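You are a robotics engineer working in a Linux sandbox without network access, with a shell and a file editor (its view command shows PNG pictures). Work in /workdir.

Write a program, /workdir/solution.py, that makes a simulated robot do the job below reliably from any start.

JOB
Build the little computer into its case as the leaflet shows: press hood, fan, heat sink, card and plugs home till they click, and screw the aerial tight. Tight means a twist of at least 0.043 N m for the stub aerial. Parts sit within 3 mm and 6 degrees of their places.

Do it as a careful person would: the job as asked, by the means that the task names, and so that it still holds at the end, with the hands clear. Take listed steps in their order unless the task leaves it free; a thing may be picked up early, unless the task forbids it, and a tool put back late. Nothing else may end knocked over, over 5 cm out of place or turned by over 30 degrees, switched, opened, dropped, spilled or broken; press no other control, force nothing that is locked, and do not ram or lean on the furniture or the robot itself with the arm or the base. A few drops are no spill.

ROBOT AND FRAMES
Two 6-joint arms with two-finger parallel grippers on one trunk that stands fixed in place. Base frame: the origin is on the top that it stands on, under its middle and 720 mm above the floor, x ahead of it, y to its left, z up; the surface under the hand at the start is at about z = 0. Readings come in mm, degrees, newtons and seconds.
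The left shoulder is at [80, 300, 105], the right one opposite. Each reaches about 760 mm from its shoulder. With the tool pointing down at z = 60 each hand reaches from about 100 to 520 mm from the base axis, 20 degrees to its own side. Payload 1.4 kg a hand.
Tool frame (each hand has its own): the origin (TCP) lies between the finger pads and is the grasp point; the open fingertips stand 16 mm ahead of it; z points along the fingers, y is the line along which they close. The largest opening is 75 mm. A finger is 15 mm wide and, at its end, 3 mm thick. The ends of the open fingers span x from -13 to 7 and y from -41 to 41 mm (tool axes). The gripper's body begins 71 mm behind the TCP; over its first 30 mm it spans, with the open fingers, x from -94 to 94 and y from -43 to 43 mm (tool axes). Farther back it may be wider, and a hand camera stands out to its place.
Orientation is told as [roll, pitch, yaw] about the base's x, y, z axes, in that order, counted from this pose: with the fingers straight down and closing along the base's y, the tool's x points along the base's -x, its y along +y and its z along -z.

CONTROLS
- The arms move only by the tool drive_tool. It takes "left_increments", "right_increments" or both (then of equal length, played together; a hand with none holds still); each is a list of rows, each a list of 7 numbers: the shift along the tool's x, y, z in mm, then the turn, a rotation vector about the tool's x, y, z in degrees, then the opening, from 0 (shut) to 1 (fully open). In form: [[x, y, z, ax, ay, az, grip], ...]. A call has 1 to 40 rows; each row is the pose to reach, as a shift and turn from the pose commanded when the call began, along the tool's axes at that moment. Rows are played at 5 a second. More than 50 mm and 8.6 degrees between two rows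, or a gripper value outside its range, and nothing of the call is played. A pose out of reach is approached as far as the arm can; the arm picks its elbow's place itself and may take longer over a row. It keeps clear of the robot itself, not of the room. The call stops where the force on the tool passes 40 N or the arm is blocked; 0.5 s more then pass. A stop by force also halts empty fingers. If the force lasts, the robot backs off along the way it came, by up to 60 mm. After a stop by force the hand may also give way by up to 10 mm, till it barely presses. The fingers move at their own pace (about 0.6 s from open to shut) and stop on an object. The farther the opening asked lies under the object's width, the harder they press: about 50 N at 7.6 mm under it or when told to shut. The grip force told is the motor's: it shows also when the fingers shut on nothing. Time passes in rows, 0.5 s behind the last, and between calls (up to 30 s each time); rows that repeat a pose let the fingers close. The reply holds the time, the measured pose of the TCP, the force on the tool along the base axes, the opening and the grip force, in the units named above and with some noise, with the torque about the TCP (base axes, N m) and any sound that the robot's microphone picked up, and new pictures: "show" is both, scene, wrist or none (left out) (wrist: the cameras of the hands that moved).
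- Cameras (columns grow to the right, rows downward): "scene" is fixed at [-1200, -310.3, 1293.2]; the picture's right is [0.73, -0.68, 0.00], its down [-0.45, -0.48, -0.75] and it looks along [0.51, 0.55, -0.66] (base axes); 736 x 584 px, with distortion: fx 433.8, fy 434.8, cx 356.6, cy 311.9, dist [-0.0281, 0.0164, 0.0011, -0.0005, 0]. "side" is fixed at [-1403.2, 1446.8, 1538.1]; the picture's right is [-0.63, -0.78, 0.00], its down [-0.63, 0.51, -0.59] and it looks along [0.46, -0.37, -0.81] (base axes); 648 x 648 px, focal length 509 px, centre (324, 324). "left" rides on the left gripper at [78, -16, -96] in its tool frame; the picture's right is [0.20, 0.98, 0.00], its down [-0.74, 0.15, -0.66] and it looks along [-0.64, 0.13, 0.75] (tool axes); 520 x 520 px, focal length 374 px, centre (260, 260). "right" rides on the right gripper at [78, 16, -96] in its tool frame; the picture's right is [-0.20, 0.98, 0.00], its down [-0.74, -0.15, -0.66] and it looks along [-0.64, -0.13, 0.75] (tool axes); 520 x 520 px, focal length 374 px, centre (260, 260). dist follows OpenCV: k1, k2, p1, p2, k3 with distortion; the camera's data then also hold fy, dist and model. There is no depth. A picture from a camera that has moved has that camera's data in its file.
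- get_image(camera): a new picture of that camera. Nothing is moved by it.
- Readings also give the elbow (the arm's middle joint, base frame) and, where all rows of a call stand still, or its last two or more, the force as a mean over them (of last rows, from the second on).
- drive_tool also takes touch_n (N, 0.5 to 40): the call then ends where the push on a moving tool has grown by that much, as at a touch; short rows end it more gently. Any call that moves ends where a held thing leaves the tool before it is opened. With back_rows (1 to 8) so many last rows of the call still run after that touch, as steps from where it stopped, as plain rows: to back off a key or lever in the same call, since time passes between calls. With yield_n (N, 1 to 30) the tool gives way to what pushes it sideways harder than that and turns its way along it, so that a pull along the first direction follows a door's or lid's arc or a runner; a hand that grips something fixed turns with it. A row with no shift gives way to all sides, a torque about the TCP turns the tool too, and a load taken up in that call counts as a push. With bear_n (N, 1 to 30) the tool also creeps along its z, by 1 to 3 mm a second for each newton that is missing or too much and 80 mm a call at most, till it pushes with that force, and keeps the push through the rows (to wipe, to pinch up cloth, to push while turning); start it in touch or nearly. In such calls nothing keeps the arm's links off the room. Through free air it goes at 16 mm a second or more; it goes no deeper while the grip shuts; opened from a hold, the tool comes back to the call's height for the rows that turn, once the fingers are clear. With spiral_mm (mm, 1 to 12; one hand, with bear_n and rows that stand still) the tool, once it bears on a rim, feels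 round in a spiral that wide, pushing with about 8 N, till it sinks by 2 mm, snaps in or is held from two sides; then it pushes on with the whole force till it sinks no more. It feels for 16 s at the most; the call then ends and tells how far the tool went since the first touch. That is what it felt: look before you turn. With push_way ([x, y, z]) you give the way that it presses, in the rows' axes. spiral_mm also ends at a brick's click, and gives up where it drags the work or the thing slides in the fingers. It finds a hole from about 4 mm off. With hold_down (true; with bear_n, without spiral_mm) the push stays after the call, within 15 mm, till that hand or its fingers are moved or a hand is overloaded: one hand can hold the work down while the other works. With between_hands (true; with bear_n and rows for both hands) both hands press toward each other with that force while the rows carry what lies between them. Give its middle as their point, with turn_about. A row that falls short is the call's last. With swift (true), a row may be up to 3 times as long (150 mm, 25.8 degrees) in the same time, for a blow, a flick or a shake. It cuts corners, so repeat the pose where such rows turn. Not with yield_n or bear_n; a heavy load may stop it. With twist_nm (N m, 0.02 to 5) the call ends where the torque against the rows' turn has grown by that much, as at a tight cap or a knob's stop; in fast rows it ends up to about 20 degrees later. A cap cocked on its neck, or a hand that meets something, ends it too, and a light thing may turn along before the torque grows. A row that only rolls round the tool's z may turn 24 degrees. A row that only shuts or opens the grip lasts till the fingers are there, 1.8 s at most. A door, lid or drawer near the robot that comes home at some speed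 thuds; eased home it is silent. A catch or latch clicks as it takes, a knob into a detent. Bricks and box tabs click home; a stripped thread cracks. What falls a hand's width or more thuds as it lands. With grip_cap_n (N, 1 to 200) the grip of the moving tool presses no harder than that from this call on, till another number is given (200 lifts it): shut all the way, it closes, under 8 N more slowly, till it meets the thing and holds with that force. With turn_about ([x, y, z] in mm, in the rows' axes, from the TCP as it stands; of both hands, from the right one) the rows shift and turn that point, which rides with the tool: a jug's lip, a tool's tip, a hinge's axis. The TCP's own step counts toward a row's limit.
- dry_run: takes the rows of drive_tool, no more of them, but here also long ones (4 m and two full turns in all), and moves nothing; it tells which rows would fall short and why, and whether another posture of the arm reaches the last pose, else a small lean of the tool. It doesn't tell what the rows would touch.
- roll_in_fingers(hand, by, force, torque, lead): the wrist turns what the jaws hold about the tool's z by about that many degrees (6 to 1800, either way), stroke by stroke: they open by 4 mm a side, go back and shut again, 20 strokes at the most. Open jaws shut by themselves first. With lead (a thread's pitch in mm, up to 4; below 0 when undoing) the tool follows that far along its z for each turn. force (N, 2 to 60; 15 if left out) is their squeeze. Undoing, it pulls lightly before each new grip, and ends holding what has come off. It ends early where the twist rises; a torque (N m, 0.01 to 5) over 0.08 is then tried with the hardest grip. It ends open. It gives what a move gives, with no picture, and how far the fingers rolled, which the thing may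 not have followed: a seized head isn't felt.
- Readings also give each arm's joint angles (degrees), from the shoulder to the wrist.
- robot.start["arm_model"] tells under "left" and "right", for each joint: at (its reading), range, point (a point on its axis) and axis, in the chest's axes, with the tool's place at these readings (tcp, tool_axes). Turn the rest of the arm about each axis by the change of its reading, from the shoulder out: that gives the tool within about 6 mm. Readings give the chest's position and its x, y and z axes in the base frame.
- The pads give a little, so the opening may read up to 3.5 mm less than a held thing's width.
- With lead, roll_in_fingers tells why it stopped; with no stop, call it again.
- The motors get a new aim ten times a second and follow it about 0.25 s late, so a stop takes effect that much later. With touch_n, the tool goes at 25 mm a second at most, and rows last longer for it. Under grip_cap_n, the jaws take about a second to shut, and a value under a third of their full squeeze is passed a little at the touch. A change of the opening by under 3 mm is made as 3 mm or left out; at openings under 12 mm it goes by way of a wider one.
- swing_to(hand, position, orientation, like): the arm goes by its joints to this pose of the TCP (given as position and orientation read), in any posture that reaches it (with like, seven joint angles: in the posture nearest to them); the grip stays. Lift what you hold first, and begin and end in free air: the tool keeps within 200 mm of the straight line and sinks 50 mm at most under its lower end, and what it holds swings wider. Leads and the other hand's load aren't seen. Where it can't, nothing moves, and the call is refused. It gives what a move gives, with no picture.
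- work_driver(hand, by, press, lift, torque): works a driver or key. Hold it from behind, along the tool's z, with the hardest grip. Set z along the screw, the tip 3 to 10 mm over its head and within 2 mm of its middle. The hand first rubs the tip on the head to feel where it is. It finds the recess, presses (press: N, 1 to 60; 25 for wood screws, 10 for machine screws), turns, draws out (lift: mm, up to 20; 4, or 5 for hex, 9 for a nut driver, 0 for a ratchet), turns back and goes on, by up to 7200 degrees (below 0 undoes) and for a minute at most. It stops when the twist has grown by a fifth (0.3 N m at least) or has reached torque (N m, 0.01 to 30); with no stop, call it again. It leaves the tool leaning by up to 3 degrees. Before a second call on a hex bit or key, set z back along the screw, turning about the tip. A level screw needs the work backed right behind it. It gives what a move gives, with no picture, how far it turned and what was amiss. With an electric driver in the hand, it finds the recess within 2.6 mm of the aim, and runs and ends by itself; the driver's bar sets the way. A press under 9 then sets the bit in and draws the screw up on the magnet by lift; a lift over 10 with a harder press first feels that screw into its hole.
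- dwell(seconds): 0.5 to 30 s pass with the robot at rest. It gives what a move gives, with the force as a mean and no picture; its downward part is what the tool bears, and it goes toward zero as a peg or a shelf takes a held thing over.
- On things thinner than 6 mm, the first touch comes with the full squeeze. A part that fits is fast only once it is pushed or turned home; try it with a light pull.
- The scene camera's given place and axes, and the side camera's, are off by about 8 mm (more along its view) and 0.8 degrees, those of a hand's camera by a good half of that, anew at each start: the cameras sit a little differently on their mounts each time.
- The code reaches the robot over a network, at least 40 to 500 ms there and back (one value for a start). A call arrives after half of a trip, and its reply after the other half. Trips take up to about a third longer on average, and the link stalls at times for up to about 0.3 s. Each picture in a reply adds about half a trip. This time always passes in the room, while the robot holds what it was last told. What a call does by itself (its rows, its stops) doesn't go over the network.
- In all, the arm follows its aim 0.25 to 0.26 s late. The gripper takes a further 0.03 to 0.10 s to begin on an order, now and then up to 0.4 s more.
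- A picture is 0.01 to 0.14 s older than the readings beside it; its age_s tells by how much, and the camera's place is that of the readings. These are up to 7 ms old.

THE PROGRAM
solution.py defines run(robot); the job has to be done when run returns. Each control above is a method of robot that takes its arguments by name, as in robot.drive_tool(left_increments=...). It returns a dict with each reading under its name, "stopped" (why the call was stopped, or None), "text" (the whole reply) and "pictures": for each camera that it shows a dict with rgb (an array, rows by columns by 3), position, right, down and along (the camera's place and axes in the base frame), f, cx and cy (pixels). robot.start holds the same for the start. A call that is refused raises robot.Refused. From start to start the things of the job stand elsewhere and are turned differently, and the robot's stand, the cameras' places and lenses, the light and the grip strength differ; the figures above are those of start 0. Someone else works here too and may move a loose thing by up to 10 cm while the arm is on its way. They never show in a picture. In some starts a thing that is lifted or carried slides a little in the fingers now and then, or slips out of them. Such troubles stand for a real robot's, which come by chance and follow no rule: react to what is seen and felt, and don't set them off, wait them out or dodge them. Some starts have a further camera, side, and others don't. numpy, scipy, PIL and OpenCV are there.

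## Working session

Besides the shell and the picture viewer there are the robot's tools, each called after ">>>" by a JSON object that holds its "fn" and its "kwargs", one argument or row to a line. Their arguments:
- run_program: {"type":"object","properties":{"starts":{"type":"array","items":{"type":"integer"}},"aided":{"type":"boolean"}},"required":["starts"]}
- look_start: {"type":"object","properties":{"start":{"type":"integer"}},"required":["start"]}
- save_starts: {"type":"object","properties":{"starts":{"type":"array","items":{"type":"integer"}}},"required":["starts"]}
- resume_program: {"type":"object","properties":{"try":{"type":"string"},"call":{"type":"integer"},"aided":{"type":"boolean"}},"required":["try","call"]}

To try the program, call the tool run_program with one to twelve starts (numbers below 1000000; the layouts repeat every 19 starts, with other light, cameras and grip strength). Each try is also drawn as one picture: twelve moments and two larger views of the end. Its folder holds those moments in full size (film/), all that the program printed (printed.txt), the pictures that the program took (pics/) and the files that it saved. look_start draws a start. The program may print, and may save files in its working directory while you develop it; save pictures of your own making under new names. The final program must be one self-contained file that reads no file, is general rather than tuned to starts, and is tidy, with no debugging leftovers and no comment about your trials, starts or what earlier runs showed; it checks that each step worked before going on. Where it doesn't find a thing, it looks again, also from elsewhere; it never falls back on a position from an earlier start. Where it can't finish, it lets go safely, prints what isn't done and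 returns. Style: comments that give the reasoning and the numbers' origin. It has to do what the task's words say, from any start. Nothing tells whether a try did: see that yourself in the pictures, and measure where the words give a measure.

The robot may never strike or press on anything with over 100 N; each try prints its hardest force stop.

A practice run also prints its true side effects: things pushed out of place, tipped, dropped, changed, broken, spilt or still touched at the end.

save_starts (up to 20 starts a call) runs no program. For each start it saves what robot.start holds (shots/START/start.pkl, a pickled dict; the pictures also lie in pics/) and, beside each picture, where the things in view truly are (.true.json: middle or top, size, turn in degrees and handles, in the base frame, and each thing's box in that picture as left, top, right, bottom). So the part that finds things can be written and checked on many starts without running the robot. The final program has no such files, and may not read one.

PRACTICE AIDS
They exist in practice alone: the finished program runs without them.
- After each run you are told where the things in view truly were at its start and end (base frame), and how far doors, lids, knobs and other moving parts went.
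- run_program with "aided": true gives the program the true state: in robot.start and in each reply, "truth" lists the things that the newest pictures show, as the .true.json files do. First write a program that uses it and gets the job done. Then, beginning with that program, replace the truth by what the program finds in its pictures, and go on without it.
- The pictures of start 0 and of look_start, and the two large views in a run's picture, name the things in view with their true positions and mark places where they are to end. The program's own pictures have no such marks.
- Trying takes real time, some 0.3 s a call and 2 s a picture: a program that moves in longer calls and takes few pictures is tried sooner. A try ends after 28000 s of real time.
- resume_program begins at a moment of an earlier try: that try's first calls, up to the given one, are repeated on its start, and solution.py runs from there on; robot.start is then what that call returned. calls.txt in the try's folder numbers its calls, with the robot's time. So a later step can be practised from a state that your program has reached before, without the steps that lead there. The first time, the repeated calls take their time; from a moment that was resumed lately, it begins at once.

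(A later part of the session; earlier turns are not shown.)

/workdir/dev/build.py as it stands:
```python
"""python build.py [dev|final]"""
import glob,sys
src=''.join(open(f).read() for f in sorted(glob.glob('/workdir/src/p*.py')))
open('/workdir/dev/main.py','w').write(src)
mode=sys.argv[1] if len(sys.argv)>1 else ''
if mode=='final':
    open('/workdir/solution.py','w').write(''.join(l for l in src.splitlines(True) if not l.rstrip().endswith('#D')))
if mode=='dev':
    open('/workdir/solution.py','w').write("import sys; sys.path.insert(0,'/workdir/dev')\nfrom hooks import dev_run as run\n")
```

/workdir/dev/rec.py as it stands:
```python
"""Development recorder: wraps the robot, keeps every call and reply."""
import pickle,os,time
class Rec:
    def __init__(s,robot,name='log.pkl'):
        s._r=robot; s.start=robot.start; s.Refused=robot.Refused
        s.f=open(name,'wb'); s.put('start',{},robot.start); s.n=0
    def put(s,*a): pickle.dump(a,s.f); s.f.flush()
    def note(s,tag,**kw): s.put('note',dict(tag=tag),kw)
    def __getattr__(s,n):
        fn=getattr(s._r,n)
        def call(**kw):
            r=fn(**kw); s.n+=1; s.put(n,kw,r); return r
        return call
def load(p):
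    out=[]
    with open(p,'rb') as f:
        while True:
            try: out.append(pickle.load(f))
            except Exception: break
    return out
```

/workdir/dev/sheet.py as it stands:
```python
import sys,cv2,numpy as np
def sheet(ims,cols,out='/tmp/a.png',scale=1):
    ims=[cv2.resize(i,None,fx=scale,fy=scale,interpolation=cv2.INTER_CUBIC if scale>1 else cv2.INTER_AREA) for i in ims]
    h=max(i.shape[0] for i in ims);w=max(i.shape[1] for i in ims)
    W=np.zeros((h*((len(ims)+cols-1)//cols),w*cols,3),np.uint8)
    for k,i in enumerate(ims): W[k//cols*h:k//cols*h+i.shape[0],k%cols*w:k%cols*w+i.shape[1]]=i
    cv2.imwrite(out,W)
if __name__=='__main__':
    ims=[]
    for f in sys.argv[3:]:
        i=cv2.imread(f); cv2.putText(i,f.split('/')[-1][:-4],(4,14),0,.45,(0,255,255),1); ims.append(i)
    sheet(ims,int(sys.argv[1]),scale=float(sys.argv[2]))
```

```bash
cd /workdir; cat dev/hooks.py; sed -n '885,1073p' solution.py
```

```text
"""Development hooks: logs, overlays, truth-based finding."""
import sys,os,time,pickle; sys.path.insert(0,'/workdir/dev')
import main
from viz import *
from rec import Rec
REAL=sys.stdout
def quiet(): sys.stdout=open('verbose.txt','w',buffering=1)
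def say(*a,**k): print(*a); print(*a,file=REAL,flush=True,**k)
TRUE={'base':'case base','holder':'plug holder','board':'computer board','heat sink':'heat sink','card':'servo card','hood':'case hood','fan':'cooling fan','aerial':'stub aerial','receiver':'trackball receiver','stick':'memory stick'}
def extra(r): return [l for l in r['text'].split('\n') if not l.startswith(('left_','right_','chest','time','head','stops so far')) and 'joints allow' not in l and 'mean force' not in l]
def truth_of(r,name):
    for t in r.get('truth') or []:
        if t['name']==TRUE[name]: return t
class Log(Rec):
    def __getattr__(s,n):
        fn=Rec.__getattr__(s,n)
        def call(**kw):
            r=fn(**kw); s.last=r if 'time_s' in r else s.__dict__.get('last',r); s.dry=r['text'] if n=='dry_run' else s.__dict__.get('dry'); e=extra(r) if 'text' in r else []
            if (e and n not in('get_image','dry_run')) or r.get('stopped'): print(f'   [{s.n} {n} t={r.get("time_s")}]',r.get('stopped'),e,flush=True)
            return r
        return call
def install(job):
    os.makedirs('ov',exist_ok=True)
    cls=type(job); see0=cls.see; look0=cls.look
    def see(self,side,picture,name,*a,**k):
        t=time.process_time(); before=self.belief.local[name]
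        ok=see0(self,side,picture,name,*a,**k); _,fit,others,at=self.last
        print(f'   see {self.robot.n} {name} {fit.score:.2f} px {fit.pixels:.0f} innov',diff(at,fit.at) if fit.score else None,'own',diff(before,self.belief.local[name]),f'{time.process_time()-t:.2f}s',{True:'',False:'FAIL',None:'HIDDEN'}[ok],flush=True)
        self._items.append((PARTS[name].shape,fit.at if fit.score else at,others)); self._txt+=f'\n{name} {fit.score:.2f}'; self._pic=picture
        self.robot.note('fit',name=name,side=side,at=fit.at,score=fit.score,info=fit.info,joints=self.arms[side].joints,world=self.belief.where(name))
        return ok
    def look(self,side,*names,**k):
        self._items=[]; self._txt=f'{self.robot.n}'
        out=look0(self,side,*names,**k)
        if self._items: cv2.imwrite(f'ov/{self.robot.n:03d}.jpg',draw(self._pic,self._items,size=760,text=self._txt,pad=25),[1,92])
        return out
    cls.see=see; cls.look=look; job._items=[]; job._txt=''
def save(job,tag):
    rob=job.robot; job.robot=None
    rep={}
    for h,a in job.arms.items(): a.robot=None; rep[h]=a.reply; a.reply=None
    st={k:v for k,v in job.__dict__.items() if k not in('last','_items','_pic')}
    pickle.dump(st,open(f'state_{rob.n:03d}_{tag}.pkl','wb'))
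    job.robot=rob
    for h,a in job.arms.items(): a.robot=rob; a.reply=rep[h]
    print('STATE',rob.n,tag,'t',rob.last.get('time_s'),'cpu',round(time.process_time(),1),flush=True)
def restore(robot,path):
    job=Job.__new__(Job); job.__dict__.update(pickle.load(open(path,'rb'))); job.robot=robot
    job.__dict__.setdefault('missed',set()); job.fallen=job.fallen if isinstance(job.fallen,dict) else dict.fromkeys(job.fallen,True)
    robot.n=int(os.path.basename(path).split('_')[1])
    for a in job.arms.values():
        a.robot=robot; a.reply=dict(robot.start); a.reply['pictures']={}
    robot.last=robot.start
    return job
class Stop(Exception): pass
STOP_AT=()
def mark(self,job,tag):
    save(job,tag)
    if tag in STOP_AT: raise Stop
Log.mark=mark
def spotted(self,search,fit):
    print('  spot',self.n,[(round(search.evidence(f),1),round(f.score,2),carry(search.eye@f.at,search.shape.middle).round().tolist(),round(tilt_of(search.eye@f.at))) for f in search.fits[:2]],flush=True)
    cv2.imwrite(f'ov/{self.n:03d}.jpg',draw(search.picture,[(search.shape,fit.at,search.others)] if fit.score else [],scale=1.5,box=(0,0,520,520),text=f'{self.n} {search.evidence(fit):.1f}'),[1,88])
Log.spotted=spotted
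def truth(self,name):
    t=truth_of(self.last,name); return t and (t['centre'],t['tilt'])
Log.truth=truth
def summary():
    L=open('verbose.txt').read().split('\n')
    n=lambda k: sum(l.lstrip().startswith(k) for l in L)
    out=[l[:150] for l in L if l.startswith(('Trouble','Giving','While','Not done','Done'))]
    print('plans',*[(lambda w:w[-5][0]+w[-1])(l.split(' tilt')[0].split())+('T' if 'table' in l else '') for l in L if l.startswith('PLAN')],'| retry',*[l[6:10] for l in L if l.startswith('RETRY')],'| wide',*[l.split()[1][:4] for l in L if l.lstrip().startswith('WIDE')],'|',*out,file=REAL)
def dev_run(robot):
    quiet(); robot=Log(robot)
    job0=main.Job.__init__
    def init(self,r): job0(self,r); install(self)
    main.Job.__init__=init
    try: main.run(robot)
    except Stop: print('Giving up: stopped for development')
    finally:
        print('END',robot.n,robot.last.get('time_s'),time.process_time(),flush=True); summary()
# The parts, in the leaflet's order.

@dataclass
class Part:
    name: str
    shape: Shape
    host: str = None      # what it goes onto ...
    seat: tuple = None    # ... and where, in the host's frame
    turns: tuple = (0,)   # the yaws in which it fits there
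    clear: float = 0.0    # how far over its seat it is well clear of everything
    lead: float = 0.0     # how far over its seat it stays when it misses its pins, socket or stud
    caught: float = 0.0   # how far it must have sunk to be pressed; sink, card and plugs hardly sink unpressed
    play: float = 0.7     # how well it is lined up: about half of what its chamfers catch
    holds: tuple = ()     # x, y, height of the fingertips, yaw of the closing line from y, width
    clicks: bool = True
    rest: float = 0.0     # how far over its seat it is let go
    inward: tuple = (0, 0)  # how far beside its seat it passes the rim of the hood's window


HALVES, QUARTERS, ROUND = (0, 180), (0, 90, 180, 270), tuple(range(0, 360, 30))
PARTS = {part.name: part for part in (
    Part("base", base_shape()),
    Part("holder", holder_shape()),
    # The board lies too flat to take by its edges: its two USB sockets make a handle.
    Part("board", board_shape(), "base", (0, 0, 15.9), (0,), 22, 6.5, 3.7, 0.8,
         ((22, -9.5, 7, 0, 25.7), (22, -8.5, 6.5, 90, 16)), clicks=False),
    Part("heat sink", sink_shape(), "board", (-18, -8, 1.9), QUARTERS, 19, 4, 4, 0.55, ((0, 0, 5, 0, 22), (0, 0, 5, 90, 22))),
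    Part("card", card_shape(), "board", (-14, 19, 1.9), HALVES, 21, 5.5, 7.5, 0.6, ((0, 0, 14, 0, 4.7), (0, 0, 15, 90, 33))),
    Part("hood", hood_shape(), "base", (0, 0, 10), (0,), 24, 8, 5.5, 0.9, ((0, 0, 24, 0, 58.7),)),
    Part("fan", fan_shape(), "hood", (-18, -8, 37.8), QUARTERS, 21, 5.3, 3.7, 0.55, ((0, 0, 4, 0, 34), (0, 0, 4, 90, 34))),
    Part("aerial", aerial_shape(), "board", (26, 18, 8.7), ROUND, 28, 7, 4.2, 0.6,
         tuple((0, 0, 41, yaw, 10.8) for yaw in ROUND[:6]), clicks=False, rest=3, inward=(0, -2.5)),
    Part("receiver", plug_shape(49.3), "board", (22.05, 0, 2.9), HALVES, 28, 11, 11.5, 0.6,
         ((0, 0, 35, 90, 18), (0, 0, 35, 0, 8.5)), inward=(1.5, 0)),
    Part("stick", plug_shape(57.3), "board", (22.05, -17, 2.9), HALVES, 28, 11, 11.5, 0.6,
         ((0, 0, 43, 90, 18), (0, 0, 43, 0, 8.5)), inward=(1.5, 0)),
)}
IN_HOLDER = {"aerial": (30.2, 20, 11.8), "receiver": (28, -20, 12), "stick": (-28, -20, 12)}
OTHER = {"left": "right", "right": "left"}
TIPS = np.array([-1.5, 0, 16])  # the middle of the fingers' ends, in the tool's frame
PADS = np.array([-1.5, 0, 10])  # the middle of the patch that holds a part
# The robot itself: a mast that leans back from a round foot, and the two arms' stands.
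TRUNK = (Shape().turned((0, 0), [(0, 104), (60, 104)]).turned((0, 0), [(60, 80), (100, 80)])
         .hull([level(circle(46), (-2, 0), 100), level(circle(46), (-90, 0), 600)])
         .turned((60, 300), [(0, 70), (100, 70)]).turned((60, -300), [(0, 70), (100, 70)]).done(6))


# ---------------------------------------------------------------------------------------------
# The robot at its table: seeing, and getting about.

class Cell:
    GOOD = 0.45            # the least score of a true fit; false ones of small shapes reach 0.4
    FAIR = 0.33            # enough for a held part and the dark aerial: they often stand against something as dark
    OVERHEAD = 80          # the things about that are not modelled are lower than this
    PARKED = np.array([-15, -10, 104, 80, 90, 0])  # high up and drawn in
    # Maps of the table have cells of 5 mm, with these middles.
    MAP = np.stack(np.meshgrid(np.arange(-200, 801, 5.0), np.arange(-900, 901, 5.0), indexing="ij"), -1)
    # How a part may move in the fingers, in the tool's axes: as they shut, and as its load changes.
    CLOSING = (0.4, 1.5, 0.3, 1, 0.7, 1.5)
    LOADED = (0.3, 0.25, 0.5, 0.7, 1, 0.3)

    def __init__(self, robot):
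        self.robot = robot
        self.arms = {side: Arm(robot, side) for side in ("left", "right")}
        self.belief = Belief(self.arms)
        self.held = {side: None for side in self.arms}
        self.seated = []
        self.stirred = set()  # held parts that may have moved in the fingers since they were measured
        self.fallen = {}      # loose parts that may lie any way up, and whether each is propped on something
        self.clutter = np.full(self.MAP.shape[:2], -np.inf)  # how high unknown things may stand

    def known(self):
        return [name for name in PARTS if name in self.belief.parent]

    def picture(self, side):
        """The picture that came with the arm's last move, or else a new one."""
        arm = self.arms[side]
        if side not in arm.reply["pictures"]:
            arm.reply["pictures"] = self.robot.get_image(camera=side)["pictures"]
        self.belief.moved(side)
        return Picture(arm.reply["pictures"][side])

    def hiders(self, side, but):
        """What may hide a shape from this camera, each grown by the doubt about its place."""
        to_eye = inv(self.belief.where(side + " eye"))
        things = [(PARTS[name].shape, to_eye @ self.belief.where(name), 0.3) for name in self.known() if name != but]
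        opening = self.arms[side].opening + (3 if self.held[side] == but else 0)  # the pads sink into a held part
        return things + [(hand_shape(round(opening)), to_eye @ self.belief.where(side), 0.8)]

    def see_fingers(self, side, picture):
        """The open fingers show how the camera sits on its hand."""
        at, slopes = self.belief.relative(side + " eye", side)
        fit = picture.search(hand_shape(self.arms[side].opening), at, slopes @ self.belief.cov @ slopes.T, [])
        if fit.score > 0.5:
            self.belief.learn(side + " eye", side, fit, np.diag(np.square((0.3, 0.3, 0.3, 0.5, 0.5, 0.5))))
        return fit.score > 0.5

    def in_fingers(self, name, spread):
        to_part = adjoint(inv(self.belief.local[name]) @ pose(PADS))
        return to_part @ np.diag(np.square(spread)) @ to_part.T

    def on_table(self, name, spread):
        """The covariance of a loose part whose middle is in doubt by so much, in the table's axes."""
        at = self.belief.local[name]
        to_part = adjoint(inv(at) @ pose(carry(at, PARTS[name].shape.middle)))
        return to_part @ np.diag(np.square(spread)) @ to_part.T

    def play_of(self, name):
        """How the part may have got away from where it is believed to be, as a covariance."""
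        parent, at = self.belief.parent[name], self.belief.where(name)
        if parent in self.arms:
            # It slides down, and turns about the closing line as far as its weight has a lever.
            tool = self.belief.where(parent)
            lever = np.cross(carry(at, PARTS[name].shape.middle) - carry(tool, PADS), tool[:3, 1])[2]
            down = np.r_[at[2, :3], 0, 0, 0]
            return self.in_fingers(name, (0.4, 0.3, 0.4, 0.7, 0.7 + 0.25 * abs(lever), 0.7)) + 16 * np.outer(down, down)
        if name in self.fallen:
            return self.on_table(name, (4, 4, 1, 3, 3, 4) if self.fallen[name] else (5, 5, 0.1, 0.2, 0.2, 5))
        return np.diag(np.square((6, 6, 0.1, 0.05, 0.05, 4) if parent == "table" else (1, 1, 2, 1.5, 1.5, 2)))

    def floor_of(self, name, at):
        """A fit's least error. Rounded edges and highlights shift an outline by some 0.2 mm, which
        on a small part looks like a large change of distance or tilt."""
        shape = PARTS[name].shape
        ray = (inv(at)[:3, 3] - shape.middle) * 0.25 / shape.radius
        floor = np.diag(np.square([0.1] * 3 + [np.degrees(0.15 / shape.radius)] * 3))
        floor[:3, :3] += np.outer(ray, ray)
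        floor[5, 5] += 1e4 * (PARTS[name].turns == ROUND)  # nothing shows a round part's yaw
        to_origin = adjoint(pose(shape.middle))
        return to_origin @ floor @ to_origin.T * (3 if self.belief.parent[name] in self.arms else 6 if name in self.fallen else 1)

    def escapes(self, name):
        """Larger moves than play_of allows: a held part swings about the closing line, and one in
        the holder may have been tipped till it leans on its socket or peg, at 12 degrees."""
        if self.belief.parent[name] in self.arms:
            local = self.belief.local[name]
            return [inv(local) @ about(PADS, (0, angle, 0)) @ local for angle in range(-56, 57, 7)]
        tips = [tip for tip in itertools.product(range(-12, 13, 6), repeat=2) if norm(tip) < 14]
        return [about(np.array([0, 0, 3]), (*tip, 0)) for tip in tips] if self.belief.parent[name] == "holder" else []

    def see_wide(self, picture, name, at, cov, others, fit):
        """Searches further afield, and takes a clearly better fit to mean that the part has moved."""
        belief, shape = self.belief, PARTS[name].shape
        mover = "base" if name in self.seated else name  # what is in its place moves only with the case
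        held = belief.parent[name] in self.arms
        moves, play = self.escapes(name) if fit.score < (self.FAIR if held else 0.55) else [], self.play_of(mover)
        if moves:
            play = play + (self.in_fingers(name, (2, 0, 0, 0, 3, 0)) if held else np.diag([0, 0, 0, 4, 4, 0]))
        across = adjoint(belief.relative(name, mover)[0])
        found = [(picture.search(shape, at @ move, cov + across @ play @ across.T, others), move) for move in [np.eye(4)] + moves]
        wide, move = max(found, key=lambda pair: pair[0].score)
        # A held part that has not moved is found within 2.3 pixels; a small slide is in reach of the first fit too.
        slid = held and picture.apart(shape, at, fit.at) > 2.5
        needed = max(fit.score + (-0.03 if slid else 0.07), self.GOOD)
        if wide.score < needed or wide.pixels < 0.6 * fit.pixels or picture.apart(shape, at, wide.at) < 1.5:
            return fit
        belief.local[name] = belief.local[name] @ move
        belief.loosen(mover, play)
        self.stirred.add(name)
        return wide

    def see(self, side, picture, name):
        """Measures a part. Tells whether it is there, or None if too little of its place is in view."""
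        belief, shape, eye = self.belief, PARTS[name].shape, side + " eye"
        at, slopes = belief.relative(eye, name)
        cov, others = slopes @ belief.cov @ slopes.T, self.hiders(side, name)
        held, shown = self.held[side] == name, picture.shown(shape, at, others)
        share = shown / max(picture.shown(shape, at, others[-1:] if held else []), 1)
        if shown < 80:
            return None
        fit = picture.search(shape, at, cov + np.diag([0.04] * 6), others, keep=2)
        # Partly hidden, a small part can be taken for one that is further off and tilted.
        measurable = share > 0.85 or not held
        doubtful = fit.score < 0.75 or held and picture.apart(shape, at, fit.at) > 2.5
        if doubtful and measurable and (name not in self.seated or name == "hood"):
            fit = self.see_wide(picture, name, at, cov, others, fit)
        if fit.score < (self.FAIR if held or name == "aerial" else self.GOOD):
            return False if share > 0.3 else None
        # A held part shows the same side in every picture: a second look would only repeat the errors.
        if not held or name in self.stirred and measurable:
            belief.learn(eye, name, fit, self.floor_of(name, at))
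            self.stirred.discard(name)
        return True

    def look(self, side, *names):
        """Measures the parts in a new picture; returns what see tells of each."""
        picture = self.picture(side)
        return [self.see(side, picture, name) for name in names]
```

```bash
cd /workdir/dev; python build.py dev; cat ../solution.py
```

```text
import sys; sys.path.insert(0,'/workdir/dev')
from hooks import dev_run as run
```

>>> {"fn": "run_program", "kwargs": {
  "starts": [1086,1070,1076],
  "aided": true
}}

```text
start 1086: the program ran to its end; ended at 743 s after 774 calls; force stops 0; side effects: none; picture: runs/053_start1086/film.png
truly, at the start (base frame, mm): case base middle [328.0, -59.0, 12.0], turned 72.0 degrees; computer board middle [212.0, 98.0, 9.0], turned 114.0 degrees; heat sink middle [133.0, -240.0, 9.0], turned 24.0 degrees; servo card middle [255.0, -199.0, 13.0], turned -174.0 degrees; case hood middle [377.0, 143.0, 22.0], turned -61.0 degrees; cooling fan middle [182.0, -151.0, 8.0], turned -61.0 degrees; stub aerial middle [321.0, -328.0, 58.0], turned -86.0 degrees; trackball receiver middle [281.0, -329.0, 37.0], turned -86.0 degrees; memory stick middle [277.0, -273.0, 41.0], turned -86.0 degrees; wrist rest middle [307.0, 330.0, 12.0], turned 0.0 degrees; plug holder middle [299.0, -300.0, 11.0], turned -86.0 degrees; key cap middle [347.0, 420.0, 8.0], turned -90.0 degrees; trackball ball middle [331.0, -426.0, 25.0], turned 39.0 degrees; small dish middle [331.0, -426.0, 11.0], turned -63.0 degrees; leaflet middle [552.0, -179.0, 118.0], turned -87.0 degrees; small dish middle [232.0, 245.0, 11.0], turned -90.0 degrees
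truly, at the end (base frame, mm): case base middle [327.0, -59.0, 12.0], turned 72.0 degrees; computer board middle [327.0, -59.0, 25.0], turned 72.0 degrees; heat sink middle [329.0, -79.0, 27.0], turned 162.0 degrees; servo card middle [305.0, -67.0, 31.0], turned -108.0 degrees; case hood middle [327.0, -59.0, 32.0], turned 73.0 degrees; cooling fan middle [330.0, -79.0, 56.0], turned -107.0 degrees; stub aerial middle [318.0, -29.0, 71.0], turned -168.0 degrees; trackball receiver middle [334.0, -38.0, 45.0], turned -107.0 degrees; memory stick middle [350.0, -44.0, 49.0], turned 73.0 degrees; wrist rest middle [307.0, 330.0, 12.0], turned 0.0 degrees; plug holder middle [299.0, -300.0, 11.0], turned -86.0 degrees; trackball ball middle [331.0, -426.0, 25.0], turned 39.0 degrees; switch board middle [222.0, 445.0, 7.0], turned -90.0 degrees; small dish middle [331.0, -426.0, 11.0], turned -63.0 degrees; key cap middle [347.0, 420.0, 8.0], turned -90.0 degrees; small dish middle [232.0, 245.0, 11.0], turned -90.0 degrees
plans r0.0 r-21.4 r0.0 l0.0T r0.0 r-5.0 r-3.0 r-22.5 r-8.9 | retry aeri | wide boar heat card hood hood base | Done: all parts are in, and the aerial is tight.

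start 1070: the program ran to its end; ended at 940 s after 664 calls; force stops 0; side effects: none; picture: runs/053_start1070/film.png
truly, at the start (base frame, mm): case base middle [288.0, 92.0, 12.0], turned 6.0 degrees; computer board middle [195.0, 214.0, 9.0], turned 19.0 degrees; heat sink middle [150.0, 33.0, 9.0], turned 28.0 degrees; servo card middle [319.0, -56.0, 13.0], turned -3.0 degrees; case hood middle [366.0, 329.0, 22.0], turned -88.0 degrees; cooling fan middle [102.0, -128.0, 8.0], turned 94.0 degrees; stub aerial middle [275.0, -198.0, 58.0], turned -102.0 degrees; trackball receiver middle [236.0, -188.0, 37.0], turned -102.0 degrees; memory stick middle [248.0, -133.0, 41.0], turned -102.0 degrees; trackball ball middle [392.0, -305.0, 25.0], turned 26.0 degrees; small dish middle [392.0, -305.0, 11.0], turned -76.0 degrees; wrist rest middle [307.0, 430.0, 12.0], turned 0.0 degrees; small dish middle [232.0, 345.0, 11.0], turned -90.0 degrees; plug holder middle [261.0, -165.0, 11.0], turned -102.0 degrees; key cap middle [347.0, 520.0, 8.0], turned -90.0 degrees; leaflet middle [548.0, 52.0, 118.0], turned -90.0 degrees
truly, at the end (base frame, mm): case base middle [288.0, 92.0, 12.0], turned 6.0 degrees; computer board middle [287.0, 91.0, 25.0], turned 6.0 degrees; heat sink middle [270.0, 82.0, 27.0], turned 96.0 degrees; case hood middle [288.0, 92.0, 32.0], turned 6.0 degrees; cooling fan middle [270.0, 82.0, 56.0], turned 95.0 degrees; stub aerial middle [311.0, 112.0, 71.0], turned -145.0 degrees; trackball receiver middle [309.0, 94.0, 45.0], turned 7.0 degrees; memory stick middle [311.0, 77.0, 49.0], turned 6.0 degrees; small dish middle [232.0, 345.0, 11.0], turned -90.0 degrees; wrist rest middle [307.0, 430.0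, 12.0], turned 0.0 degrees; trackball ball middle [392.0, -305.0, 25.0], turned 26.0 degrees; small dish middle [392.0, -305.0, 11.0], turned -76.0 degrees; plug holder middle [261.0, -165.0, 11.0], turned -102.0 degrees; key cap middle [347.0, 520.0, 8.0], turned -90.0 degrees; switch board middle [222.0, 545.0, 7.0], turned -90.0 degrees; key cap middle [347.0, 585.0, 8.0], turned -90.0 degrees
plans l0.0 l-5.7 l0.0 l0.0 l0.0 l-9.0 r-8.0 l-14.9 r-18.5 r-8.1 | retry fan fan fan | wide hood fan base | Trouble with the hood: the hood is not where it was. Trouble with the receiver: the fingers do not get round the receiver. Done: all parts are in, and the aerial is tight.

start 1076: the program ran to its end; ended at 782 s after 1496 calls; force stops 0; side effects: none; picture: runs/053_start1076/film.png
truly, at the start (base frame, mm): case base middle [183.0, 33.0, 12.0], turned 178.0 degrees; computer board middle [34.0, 153.0, 9.0], turned 120.0 degrees; heat sink middle [334.0, 50.0, 9.0], turned -85.0 degrees; servo card middle [149.0, -291.0, 13.0], turned 51.0 degrees; case hood middle [326.0, 154.0, 22.0], turned -93.0 degrees; cooling fan middle [128.0, -94.0, 8.0], turned 126.0 degrees; stub aerial middle [291.0, -216.0, 58.0], turned -95.0 degrees; trackball receiver middle [251.0, -210.0, 37.0], turned -95.0 degrees; memory stick middle [256.0, -155.0, 41.0], turned -95.0 degrees; plug holder middle [273.0, -184.0, 11.0], turned -95.0 degrees; trackball ball middle [219.0, -317.0, 25.0], turned -13.0 degrees; small dish middle [219.0, -317.0, 11.0], turned -115.0 degrees; wrist rest middle [257.0, 430.0, 12.0], turned 0.0 degrees; leaflet middle [512.0, -95.0, 118.0], turned -86.0 degrees; small dish middle [182.0, 345.0, 11.0], turned -90.0 degrees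; key cap middle [297.0, 520.0, 8.0], turned -90.0 degrees
truly, at the end (base frame, mm): case base middle [184.0, 33.0, 12.0], turned 178.0 degrees; computer board middle [184.0, 33.0, 25.0], turned 178.0 degrees; heat sink middle [202.0, 40.0, 27.0], turned -3.0 degrees; case hood middle [184.0, 33.0, 32.0], turned 177.0 degrees; cooling fan middle [202.0, 40.0, 56.0], turned 177.0 degrees; stub aerial middle [157.0, 16.0, 71.0], turned -33.0 degrees; trackball receiver middle [162.0, 34.0, 45.0], turned -3.0 degrees; memory stick middle [163.0, 51.0, 49.0], turned -4.0 degrees; trackball ball middle [219.0, -317.0, 25.0], turned -13.0 degrees; small dish middle [219.0, -317.0, 11.0], turned -115.0 degrees; wrist rest middle [257.0, 430.0, 12.0], turned 0.0 degrees; small dish middle [182.0, 345.0, 11.0], turned -90.0 degrees; key cap middle [297.0, 520.0, 8.0], turned -90.0 degrees; plug holder middle [274.0, -184.0, 11.0], turned -95.0 degrees; key switch middle [237.0, 535.0, 11.0], turned -90.0 degrees; switch board middle [172.0, 545.0, 7.0], turned -90.0 degrees
plans l-11.0 r-7.0T r-19.3T l-0.0 l-5.7 r-10.9T l0.0 l0.0 l-5.0 r-1.4 r-14.9 r-8.7 | retry stic | wide fan aeri aeri base | Trouble with the board: the left arm would fall short. Trouble with the board: the right arm would fall short. Done: all parts are in, and the aerial is tight.
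```

```bash
cd /workdir; cp dev/final_051.py solution.py
```

```text
(no output)
```

```bash
cd /workdir; python - <<'E'
import glob,cv2,numpy as np
fs={int(f.split('/')[-1].split('_')[0]):f for f in glob.glob('runs/052_start1086/pics/*.png')}
ks=sorted(fs); print([k for k in ks if 700<k<800], [k for k in ks if 1460<k<1510])
sel=[k for k in ks if 704<k<800][:12]+[k for k in ks if 1470<k<1505][:12]
t=[]
for k in sel:
    im=cv2.imread(fs[k])[100:250,170:320]; im=cv2.resize((255*(im/255.)**0.6).astype('uint8'),(320,320),interpolation=cv2.INTER_CUBIC)
    cv2.putText(im,str(k),(2,14),0,0.5,(0,255,255)); t.append(im)
while len(t)%6: t.append(np.zeros((320,320,3),'uint8'))
cv2.imwrite('/tmp/b.png',np.vstack([np.hstack(t[i:i+6]) for i in range(0,len(t),6)]))
E
grep -n "RETRY\|STATE\|PLAN\|LINE\|DIP" runs/053_start1070/verbose.txt | cut -c1-200 | head -80
```

```text
[702, 705, 708, 710, 712, 720, 722, 725, 728, 731, 734, 736, 744, 746, 749, 752, 755, 758, 761, 764, 767, 770, 773, 776, 778, 786, 788, 791, 794, 796, 798] [1462, 1464, 1465, 1467, 1470, 1473, 1477, 1480, 1483, 1486, 1488, 1490, 1494, 1497, 1509]
74:STATE 49 surveyed t 80.7 cpu 13.6
76:PLAN board left 25.7 0 base 0.0
90:STATE 74 boar_picked t 111.1 cpu 16.6
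106:  DIPPED board [0. 0.] [-0.6  0.1  1.1  0.6  0.4  0.2]
114:STATE 90 boar_done t 132.6 cpu 18.6
116:PLAN heat sink left 22 0 board -5.7
128:STATE 113 heat_picked t 160.2 cpu 21.3
153:  DIPPED heat sink [0. 0.] [ 0.2 -0.1  1.  -0.  -0.3  0.2]
161:STATE 134 heat_done t 189.5 cpu 24.2
163:PLAN card left 4.7 0 board 0.0
177:STATE 160 card_picked t 219.9 cpu 26.4
202:  DIPPED card [0. 0.] [-0.7 -0.   3.8 -0.4  0.3 -0.1]
210:STATE 181 card_done t 247.2 cpu 29.0
212:PLAN hood left 58.7 0 base 0.0
254:PLAN hood left 58.7 0 base 0.0
267:STATE 269 hood_picked t 370.3 cpu 40.9
292:  DIPPED hood [0. 0.] [-0.2 -0.   2.   0.5  0.4  0.1]
300:STATE 294 hood_done t 405.2 cpu 44.1
302:PLAN fan left 34 10 hood -9.0
315:STATE 327 fan_picked t 438.3 cpu 46.5
351:  DIPPED fan [0. 0.] [ 0.2  0.2  4.8 -0.1 -0.4 -0. ]
352:RETRY fan
376:  DIPPED fan [0. 0.] [-0.1  0.1  4.8  0.1 -0.1  0.2]
377:RETRY fan
401:  DIPPED fan [1. 0.] [ 0.4  0.5  4.7  0.2 -0.3  0.1]
402:RETRY fan
426:  DIPPED fan [-1.  0.] [ 0.8 -2.3 -0.4  0.6  0.1  0.1]
434:STATE 381 fan_done t 509.4 cpu 55.3
436:PLAN aerial right 10.8 20 board -8.0
449:STATE 401 aeri_picked t 541.8 cpu 64.6
498:  DIPPED aerial [-1.1  0. ] [-1.  -0.4  2.   0.1 -0.4 -0. ]
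509:STATE 429 aeri_done t 577.9 cpu 67.3
569:PLAN receiver left 18 10 board -14.9
596:PLAN receiver right 18 20 board -18.5
609:STATE 587 rece_picked t 837.2 cpu 79.9
639:  DIPPED receiver [-1.21  0.  ] [ 0.3  0.6  2.7 -0.7  0.2  0.1]
647:STATE 610 rece_done t 870.5 cpu 82.8
649:PLAN stick right 18 20 board -8.1
665:STATE 633 stic_picked t 897.2 cpu 85.1
695:  DIPPED stick [-1.09  0.  ] [ 0.6  2.3  9.3  0.2 -0.1  0. ]
703:STATE 656 stic_done t 929.4 cpu 87.7
```

View /tmp/b.png

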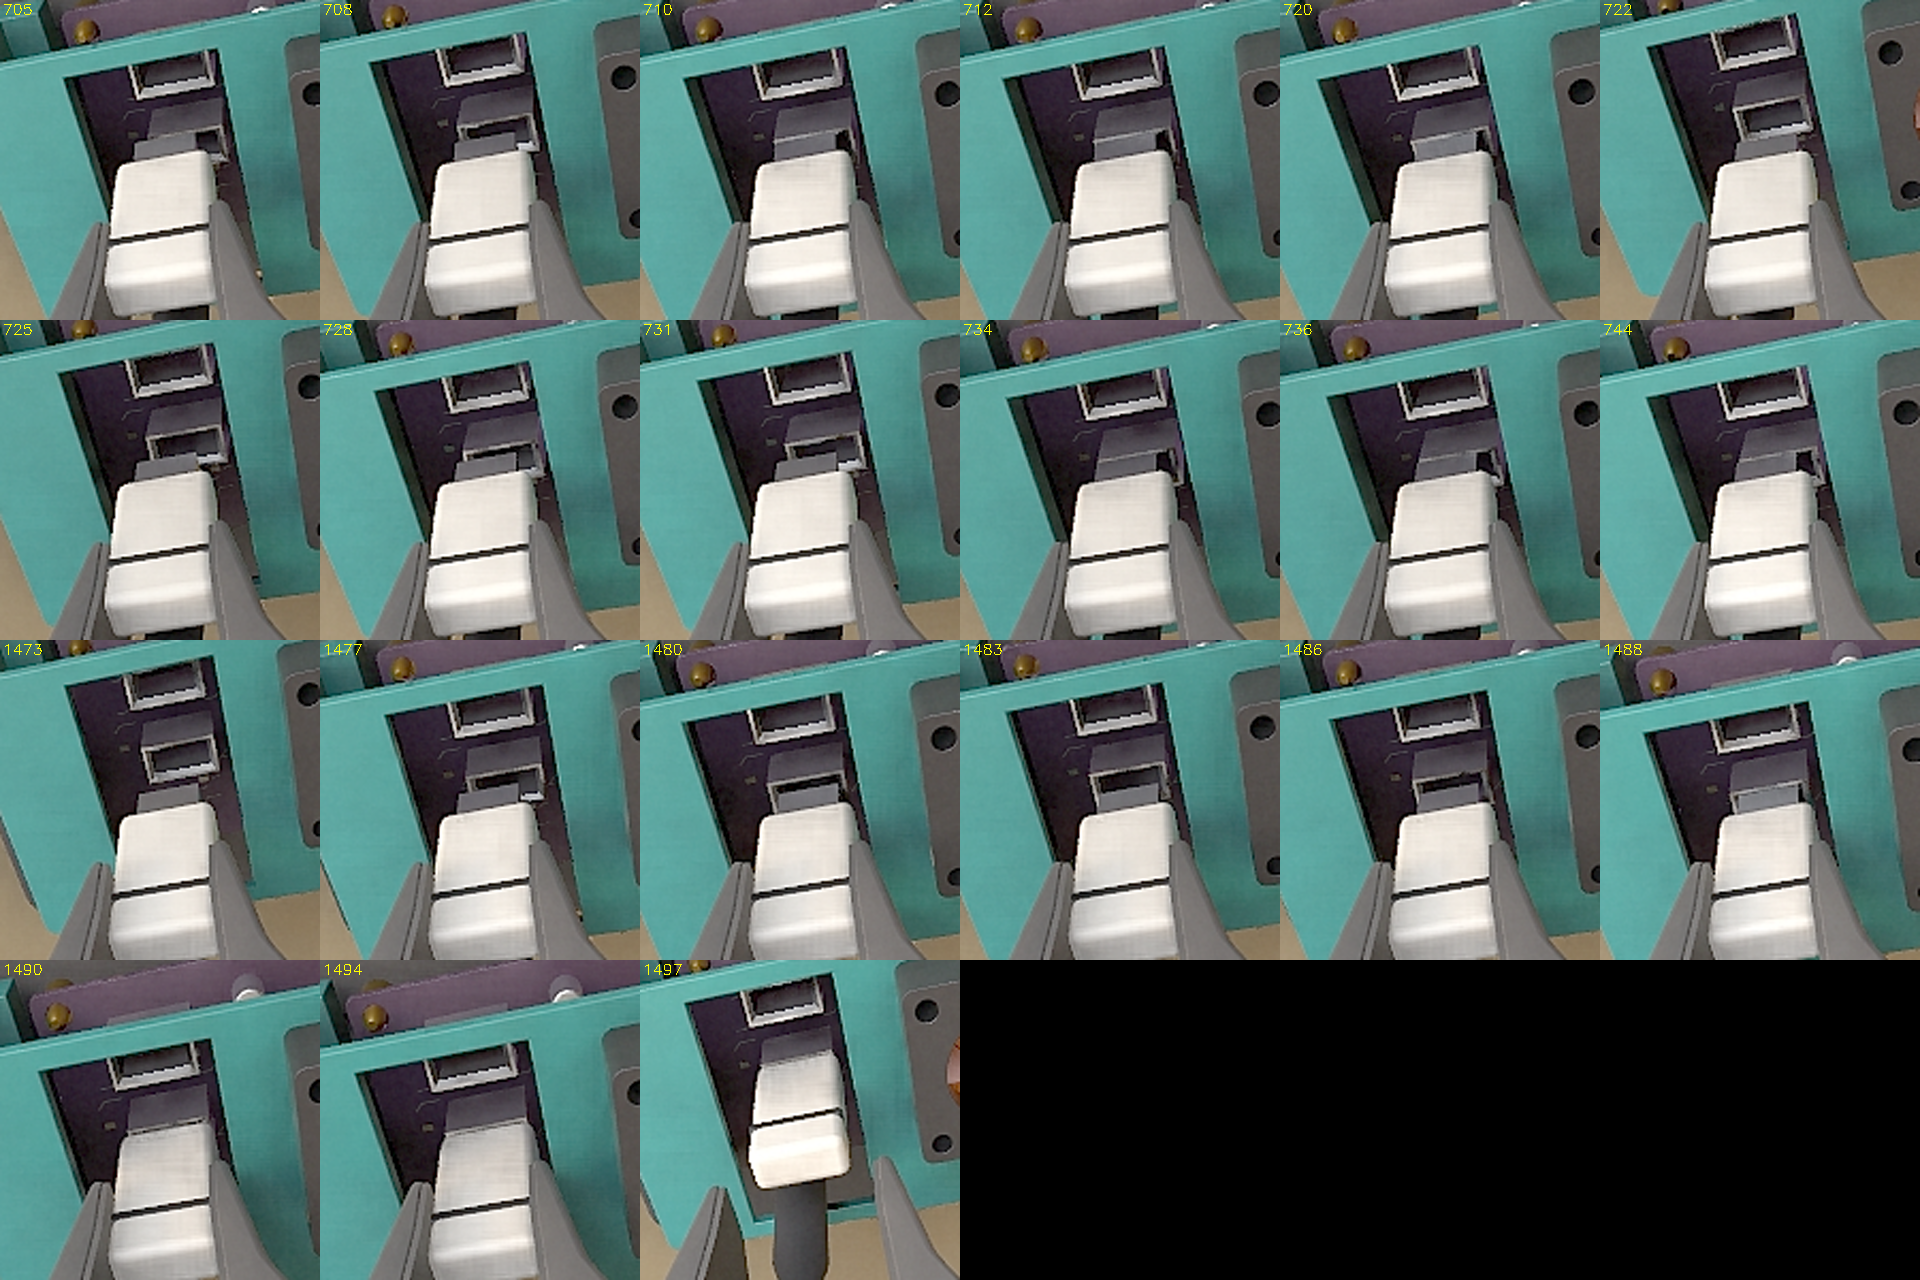

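```bash
cd /workdir; cat dev/viz.py | head -60; sed -n '318,362p;387,560p' solution.py; cat runs/052_start1086/pics/712_right.json
```

```text
import sys; sys.path.insert(0,'/workdir/dev')
from main import *
from sheet import sheet
np.set_printoptions(precision=2,suppress=True,linewidth=190)
COLS=[(0,255,255),(255,0,255),(0,255,0),(0,0,255),(255,255,0),(255,128,0),(255,255,255)]*3
def draw(pic,items,scale=2,pad=14,box=None,gain=1.5,text='',size=None):
    """items: (shape, at, others)"""
    uvs=[pic.lines(s,at,pic.visible(s,at,o))[1] for s,at,o in items]
    al=np.concatenate(uvs+[np.zeros((0,2))])
    if box is None and len(al):
        lo=np.maximum(al.min(0).astype(int)-pad,0); hi=np.minimum(al.max(0).astype(int)+pad,520)
    else:
        box=box or (0,0,520,520); lo,hi=np.array(box[:2]),np.array(box[2:])
    if size: scale=min(size/max(hi-lo),6)
    im=pic.rgb[lo[1]:hi[1],lo[0]:hi[0],::-1]
    im=cv2.resize((255*(im/255.)**(1/gain)).astype(np.uint8),None,fx=scale,fy=scale,interpolation=cv2.INTER_CUBIC)
    for uv,col in zip(uvs,COLS):
        for u,v in np.round((uv-lo+.5)*scale-.5).astype(int):
            if u>=0 and v>=0: im[v:v+1+(scale>3),u:u+1+(scale>3)]=col
    im=np.ascontiguousarray(im[::-1,::-1])
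    for i,t in enumerate(text.split('\n')):
        cv2.putText(im,t,(3,14+15*i),0,.45,(0,0,0),3); cv2.putText(im,t,(3,14+15*i),0,.45,(255,255,255),1)
    return im
        s.turned((0, 0), profile, foot=False)
    return s.done()


def plug_shape(height):
    """A metal end, a body with edges rounded by 2 mm, and a dark band that stands a little proud."""
    arc = [(2 * np.sin(a), oblong(14 + 4 * np.cos(a), 4.35 + 4 * np.cos(a), 2 * np.cos(a) + 0.05)) for a in np.radians([0, 30, 60, 90])]
    s = Shape().prism((0, 0), oblong(12, 4.5), 0, 10.6, weight=0.5)
    s.loft((0, 0), [(12.5 - z, outline) for z, outline in arc[::-1]] + [(height - 2 + z, outline) for z, outline in arc])
    return s.prism((0, 0), oblong(18.4, 8.75, 2), height - 11.2, height - 9.6, solid=False, weight=0.6).done()


def holder_shape():
    s = Shape().prism((0, 0), oblong(110, 80), 0, 11.8)
    for x in (-28, 28):
        s.prism((x, -20), oblong(21.7, 14.3), 11.8, 22)
    return s.done()


@functools.lru_cache(40)
def hand_shape(opening):
    """The fingers at this opening, with their carriages and the gripper's body behind them."""
    def section(z, side):
        back = (16 - z) / 72
        inner, outer = 3.6 * back - 0.35, np.interp(-z, [-16, 11, 56], [2.84, 7.3, 25.3])
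        front, rear = 4.8 + 1.24 * back, -7.8 - 62.6 * back
        ring = np.array([[front, inner, z], [front, outer, z], [rear, inner + 2, z], [rear, inner, z]])
        ring[:, 1] = side * (ring[:, 1] + opening / 2)
        return ring[::side]

    s = Shape()
    for side in (1, -1):
        s.hull([section(-11, side), section(16, side)], foot=False)
        s.hull([section(-56, side), section(-11, side)], edges=False)
        low, high = section(-50, side), section(-11, side)
        faces = unit(np.cross(np.roll(high, -1, 0) - low, high - np.roll(low, -1, 0)))
        s.edge(low, high, faces, np.roll(faces, 1, 0))
    # Weight 0: the carriages, the body and the camera only hide things and take up room.
    s.prism((-39, 0), oblong(110, opening + 76), -75, -50, weight=0)
    s.prism((-39, 0), oblong(110, 100), -190, -75, weight=0)
    s.hull([level(oblong(size, 70), (58 + size / 2, 0), z) for z, size in ((-125, 42), (-98, 42), (-73, 22))], solid=False, weight=0)
    return s.done(1.5)


# ---------------------------------------------------------------------------------------------
class Picture(Lens):
    FAINT = 0.06  # the contrast, as a part of the brightness for each pixel, of an edge that counts half

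    def __init__(self, picture):
        super().__init__(picture)
        self.image = cv2.GaussianBlur(picture["rgb"].astype(np.float32) / 255, (0, 0), 0.6)
        self.gx, self.gy = (cv2.Scharr(self.image, cv2.CV_32F, *way) / 32 for way in ((1, 0), (0, 1)))
        self.light = self.image.mean(2) + 0.08
        self.maps, self.colours = None, {}

    def tint(self):
        """The logarithms of red to green, of blue to green and of brightness, less the table's,
        which takes out the camera's colour cast. The table is the commonest colour near its tan."""
        logs = np.log(self.image + 0.03)
        tint = np.dstack([logs[..., 0] - logs[..., 1], logs[..., 2] - logs[..., 1], logs.mean(2)])
        some, table = tint[::4, ::4].reshape(-1, 3), np.array([0.16, -0.26, 0])
        for width in (0.12, 0.08, 0.05, 0.05):
            table = np.average(some, 0, np.exp(-0.5 * (norm((some - table)[:, :2]) / width) ** 2) + 1e-12)
        return tint - table.astype(np.float32)

    def likeness(self, colour):
        """How like the colour each pixel is, or one within two pixels of it (0 to 1)."""
        if colour not in self.colours:
            mean, spread = np.array(colour, np.float32)
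            self.colours[colour] = cv2.dilate(np.exp(-0.5 * (((self.tint - mean) / spread) ** 2).sum(2)), np.ones((4, 4)))
        return self.colours[colour]

    def bare(self):
        """Where the picture shows nothing but table: roughly its colour, in light or shade, and no
        edge. The leaflets' paper is like that too, but only in patches under 60 pixels wide."""
        plain = np.hypot(norm(self.gx), norm(self.gy)) < self.FAINT * self.light
        tan = norm((cv2.blur(self.tint, (3, 3))[..., :2] - (0.04, -0.04)) / (0.16, 0.17)) < 1
        mask = cv2.morphologyEx(np.uint8(plain & tan), cv2.MORPH_OPEN, np.ones((7, 7)))
        patches = cv2.connectedComponents(mask)[1]
        return np.uint8(np.isin(patches, patches[cv2.distanceTransform(np.pad(mask, 1), cv2.DIST_L2, 3)[1:-1, 1:-1] > 30]))

    def visible(self, shape, at, others):
        """The edge samples in view, for a shape at this pose to the camera and the others round it."""
        eye = inv(at)[:3, 3]
        to_eye = unit(eye - shape.points)
        a, b = (to_eye * shape.face).sum(1), (to_eye * shape.other_face).sum(1)
        k = np.flatnonzero(np.where(shape.sharp, np.maximum(a, b) > 0.06, a * b < 0) & (shape.weight > 0))
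        k = k[self.inside(carry(at, shape.points[k]))]
        k = k[~shape.hides(eye, shape.points[k])]
        for other, other_at, grow in others:
            back = inv(other_at)
            k = k[~other.hides(back[:3, 3], carry(back @ at, shape.points[k]), grow)]
        return k

    def lines(self, shape, at, k):
        """For these samples: place to the camera, pixel, normal in the picture, and weight in pixels."""
        points = carry(at, shape.points[k])
        pixels = self.project(points)
        along = 10 * (self.project(points + 0.1 * shape.way[k] @ at[:3, :3].T) - pixels)
        return points, pixels, unit(along)[:, ::-1] * (-1, 1), norm(along) * shape.length[k] * shape.weight[k]

    def shown(self, shape, at, others):
        """The length of the edges in view, in pixels."""
        return self.lines(shape, at, self.visible(shape, at, others))[3].sum()

    def match(self, pixels, normals, spread):
        """How far along each normal the likeliest edge lies, and how sure it is (0 to 1)."""
        reach = np.ceil(2.2 * spread + 1)
        offsets = np.arange(-reach, reach + 0.01, 0.5)
        at = pixels[:, None] + offsets[:, None] * normals[:, None]
        gx, gy = (self.sample(g, at, cv2.INTER_CUBIC) for g in (self.gx, self.gy))
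        nx, ny = normals.T[..., None, None]
        across, along = norm(gx * nx + gy * ny), norm(gy * nx - gx * ny)[:, 1:-1]
        a, b, c = across[:, :-2], across[:, 1:-1], across[:, 2:]
        peaks = offsets[1:-1] + 0.25 * np.clip((a - c) / np.minimum(a - 2 * b + c, -1e-9), -1, 1)
        contrast = np.maximum(b - 1.2 * along, 0) / self.sample(self.light, at)[:, 1:-1]
        sure = ((b >= a) & (b > c)) * contrast ** 2 / (contrast ** 2 + self.FAINT ** 2)
        merit = sure * (1 + 1.5 * np.minimum(contrast, 0.5)) * np.exp(-0.5 * (peaks / spread) ** 2)
        best = np.arange(len(merit)), merit.argmax(1)
        return peaks[best], sure[best]

    def slopes(self, points, normals, at):
        """How each sample moves along its normal, in pixels, for a small motion of the shape."""
        g = np.c_[normals, -(normals * points[:, :2]).sum(1) / points[:, 2]] * (self.focal / points[:, 2:])
        return np.c_[g @ at[:3, :3], np.radians(np.cross(points - at[:3, 3], g) @ at[:3, :3])]

    def fit(self, shape, at, prior, cov, others, spreads=(3, 2, 1.4, 1, 1, 0.8)):
        """Pulls the shape onto the picture's edges, within ever narrower bands (pixels)."""
        stiffness = np.linalg.inv(cov)
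        for i, spread in enumerate(spreads):
            if i % 3 == 0:
                k = self.visible(shape, at, others)
            if len(k) < 20:
                return NO_FIT
            points, pixels, normals, weight = self.lines(shape, at, k)
            miss, sure = self.match(pixels, normals, spread)
            slopes, pull, d = self.slopes(points, normals, at), stiffness @ diff(at, prior), np.zeros(6)
            for _ in range(3):
                # Blur ties neighbouring pixels together: three of them count as one measurement.
                w = sure * weight / 3 / ((spread / 2) ** 2 + (miss - slopes @ d) ** 2)
                info = slopes.T @ (slopes * w[:, None])
                d = np.linalg.solve(info + stiffness, slopes.T @ (w * miss) + pull)
            at = at @ step(d)
        miss = miss - slopes @ d
        score = np.average(sure * np.exp(-0.5 * (miss / 0.7) ** 2), weights=weight)
        return Fit(at, float(score), float(weight.sum()), info, slopes.T @ (w * miss))

    def edge_maps(self):
        """For each of 12 directions, how much nearer an edge of it lies than is usual thereabouts."""
        if self.maps is None:
            xx, xy, yy = ((a * b).sum(2) for a, b in ((self.gx, self.gx), (self.gx, self.gy), (self.gy, self.gy)))
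            power = np.hypot(xx - yy, 2 * xy)
            sure = power / (power + (1.3 * self.FAINT * self.light) ** 2)
            heading = np.arctan2(2 * xy, xx - yy)
            self.maps = []
            for angle in np.arange(12) * np.pi / 6:
                m = sure * np.maximum(3 * np.cos(heading - np.float32(angle)) - 2, 0)
                m = cv2.GaussianBlur(cv2.dilate(m, np.ones((2, 2))), (0, 0), 1.0)
                self.maps.append(m - 0.7 * cv2.blur(m, (15, 15)))
        return self.maps

    def slide(self, shape, at, cov, k, reach, samples=150):
        """The best match of the edge samples k within reach pixels, and the likeliest pose that gives it."""
        k = k[self.inside(carry(at, shape.points[k]))]
        if len(k) < 20:
            return 0.0, at
        points, pixels, normals, weight = self.lines(shape, at, k)
        picks = np.searchsorted(np.cumsum(weight), (np.arange(samples) + 0.5) / samples * weight.sum())
        ways = np.round(np.arctan2(normals[picks, 1], normals[picks, 0]) * 12 / np.pi).astype(int) % 12
        maps, votes = self.edge_maps(), np.zeros((2 * reach + 1, 2 * reach + 1), np.float32)
        for (u, v), way in zip(np.round(pixels[picks] + 0.5).astype(int), ways):
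            top, left = max(reach - v, 0), max(reach - u, 0)
            patch = maps[way][v - reach + top:v + reach + 1, u - reach + left:u + reach + 1]
            votes[top:top + patch.shape[0], left:left + patch.shape[1]] += patch
        shift = np.array(np.unravel_index(votes.argmax(), votes.shape))[::-1] - reach
        middle = carry(inv(at), points[picks].mean(0))
        goal = self.project(carry(at, middle)) + shift
        for _ in range(3):
            point = carry(at, middle)
            slopes = self.slopes(np.array([point, point]), np.eye(2), at)
            at = at @ step(cov @ slopes.T @ np.linalg.solve(slopes @ cov @ slopes.T, goal - self.project(point)))
        return float(votes.max()) / samples, at

    def search(self, shape, at, cov, others, keep=3):
        """Fits a shape that may be further off than fit reaches: up to 2.5 deviations of cov."""
        points = carry(at, shape.sparse)
        points = points[self.inside(points)]
        if len(points) < 5:
            return NO_FIT
        root = np.linalg.cholesky(cov)
        moves = np.stack([self.slopes(points, np.tile(way, (len(points), 1)), at) @ root for way in np.eye(2)], 1)
        reach = int(np.clip(3 * np.linalg.norm(moves.mean(0), 2), 4, 70))
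        # Sliding covers any shift in the picture. What is left over (mostly turn and size) is
        # tried in steps of 2.5 pixels or more, along the two ways in which it is largest.
        _, sizes, ways = np.linalg.svd((moves - moves.mean(0)).reshape(-1, 6) / np.sqrt(len(points)), False)
        counts = np.minimum(np.floor(sizes[:2] + 0.2), (5, 2))
        strides = 2.5 / np.maximum(counts + 0.5, 1)
        k = self.visible(shape, at, others)
        slid = [self.slide(shape, at @ step(root @ ((mix * strides) @ ways[:2])), cov, k, reach)
                for mix in itertools.product(*(np.arange(-n, n + 1) for n in counts))]
        slid.sort(key=lambda found: -found[0])
        widest = max(3.0, 2.5 * sizes[2], *(strides * sizes[:2]))
        spreads = np.geomspace(widest, 0.8, 4 + round(3 * np.log(widest)))
        return max((self.fit(shape, start, at, cov, others, spreads) for _, start in slid[:keep]), key=lambda fit: fit.score)


@dataclass
class Fit:
    at: np.ndarray    # the shape's pose to the camera
    score: float      # the part of its visible edges that the picture bears out
    pixels: float     # the length of these edges
    info: np.ndarray  # what the picture alone tells of the pose (inverse covariance) ...
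    pull: np.ndarray  # ... and where it would move it (times info)


NO_FIT = Fit(np.eye(4), 0.0, 0.0, np.zeros((6, 6)), np.zeros(6))


{"position": [403.0, -81.8, 170.2], "right": [-0.4921, -0.8692, -0.0485], "down": [-0.6492, 0.3292, 0.6857], "along": [-0.5799, 0.369, -0.7264], "f": 373.7, "cx": 260.0, "cy": 260.0, "age_s": 0.042}
```

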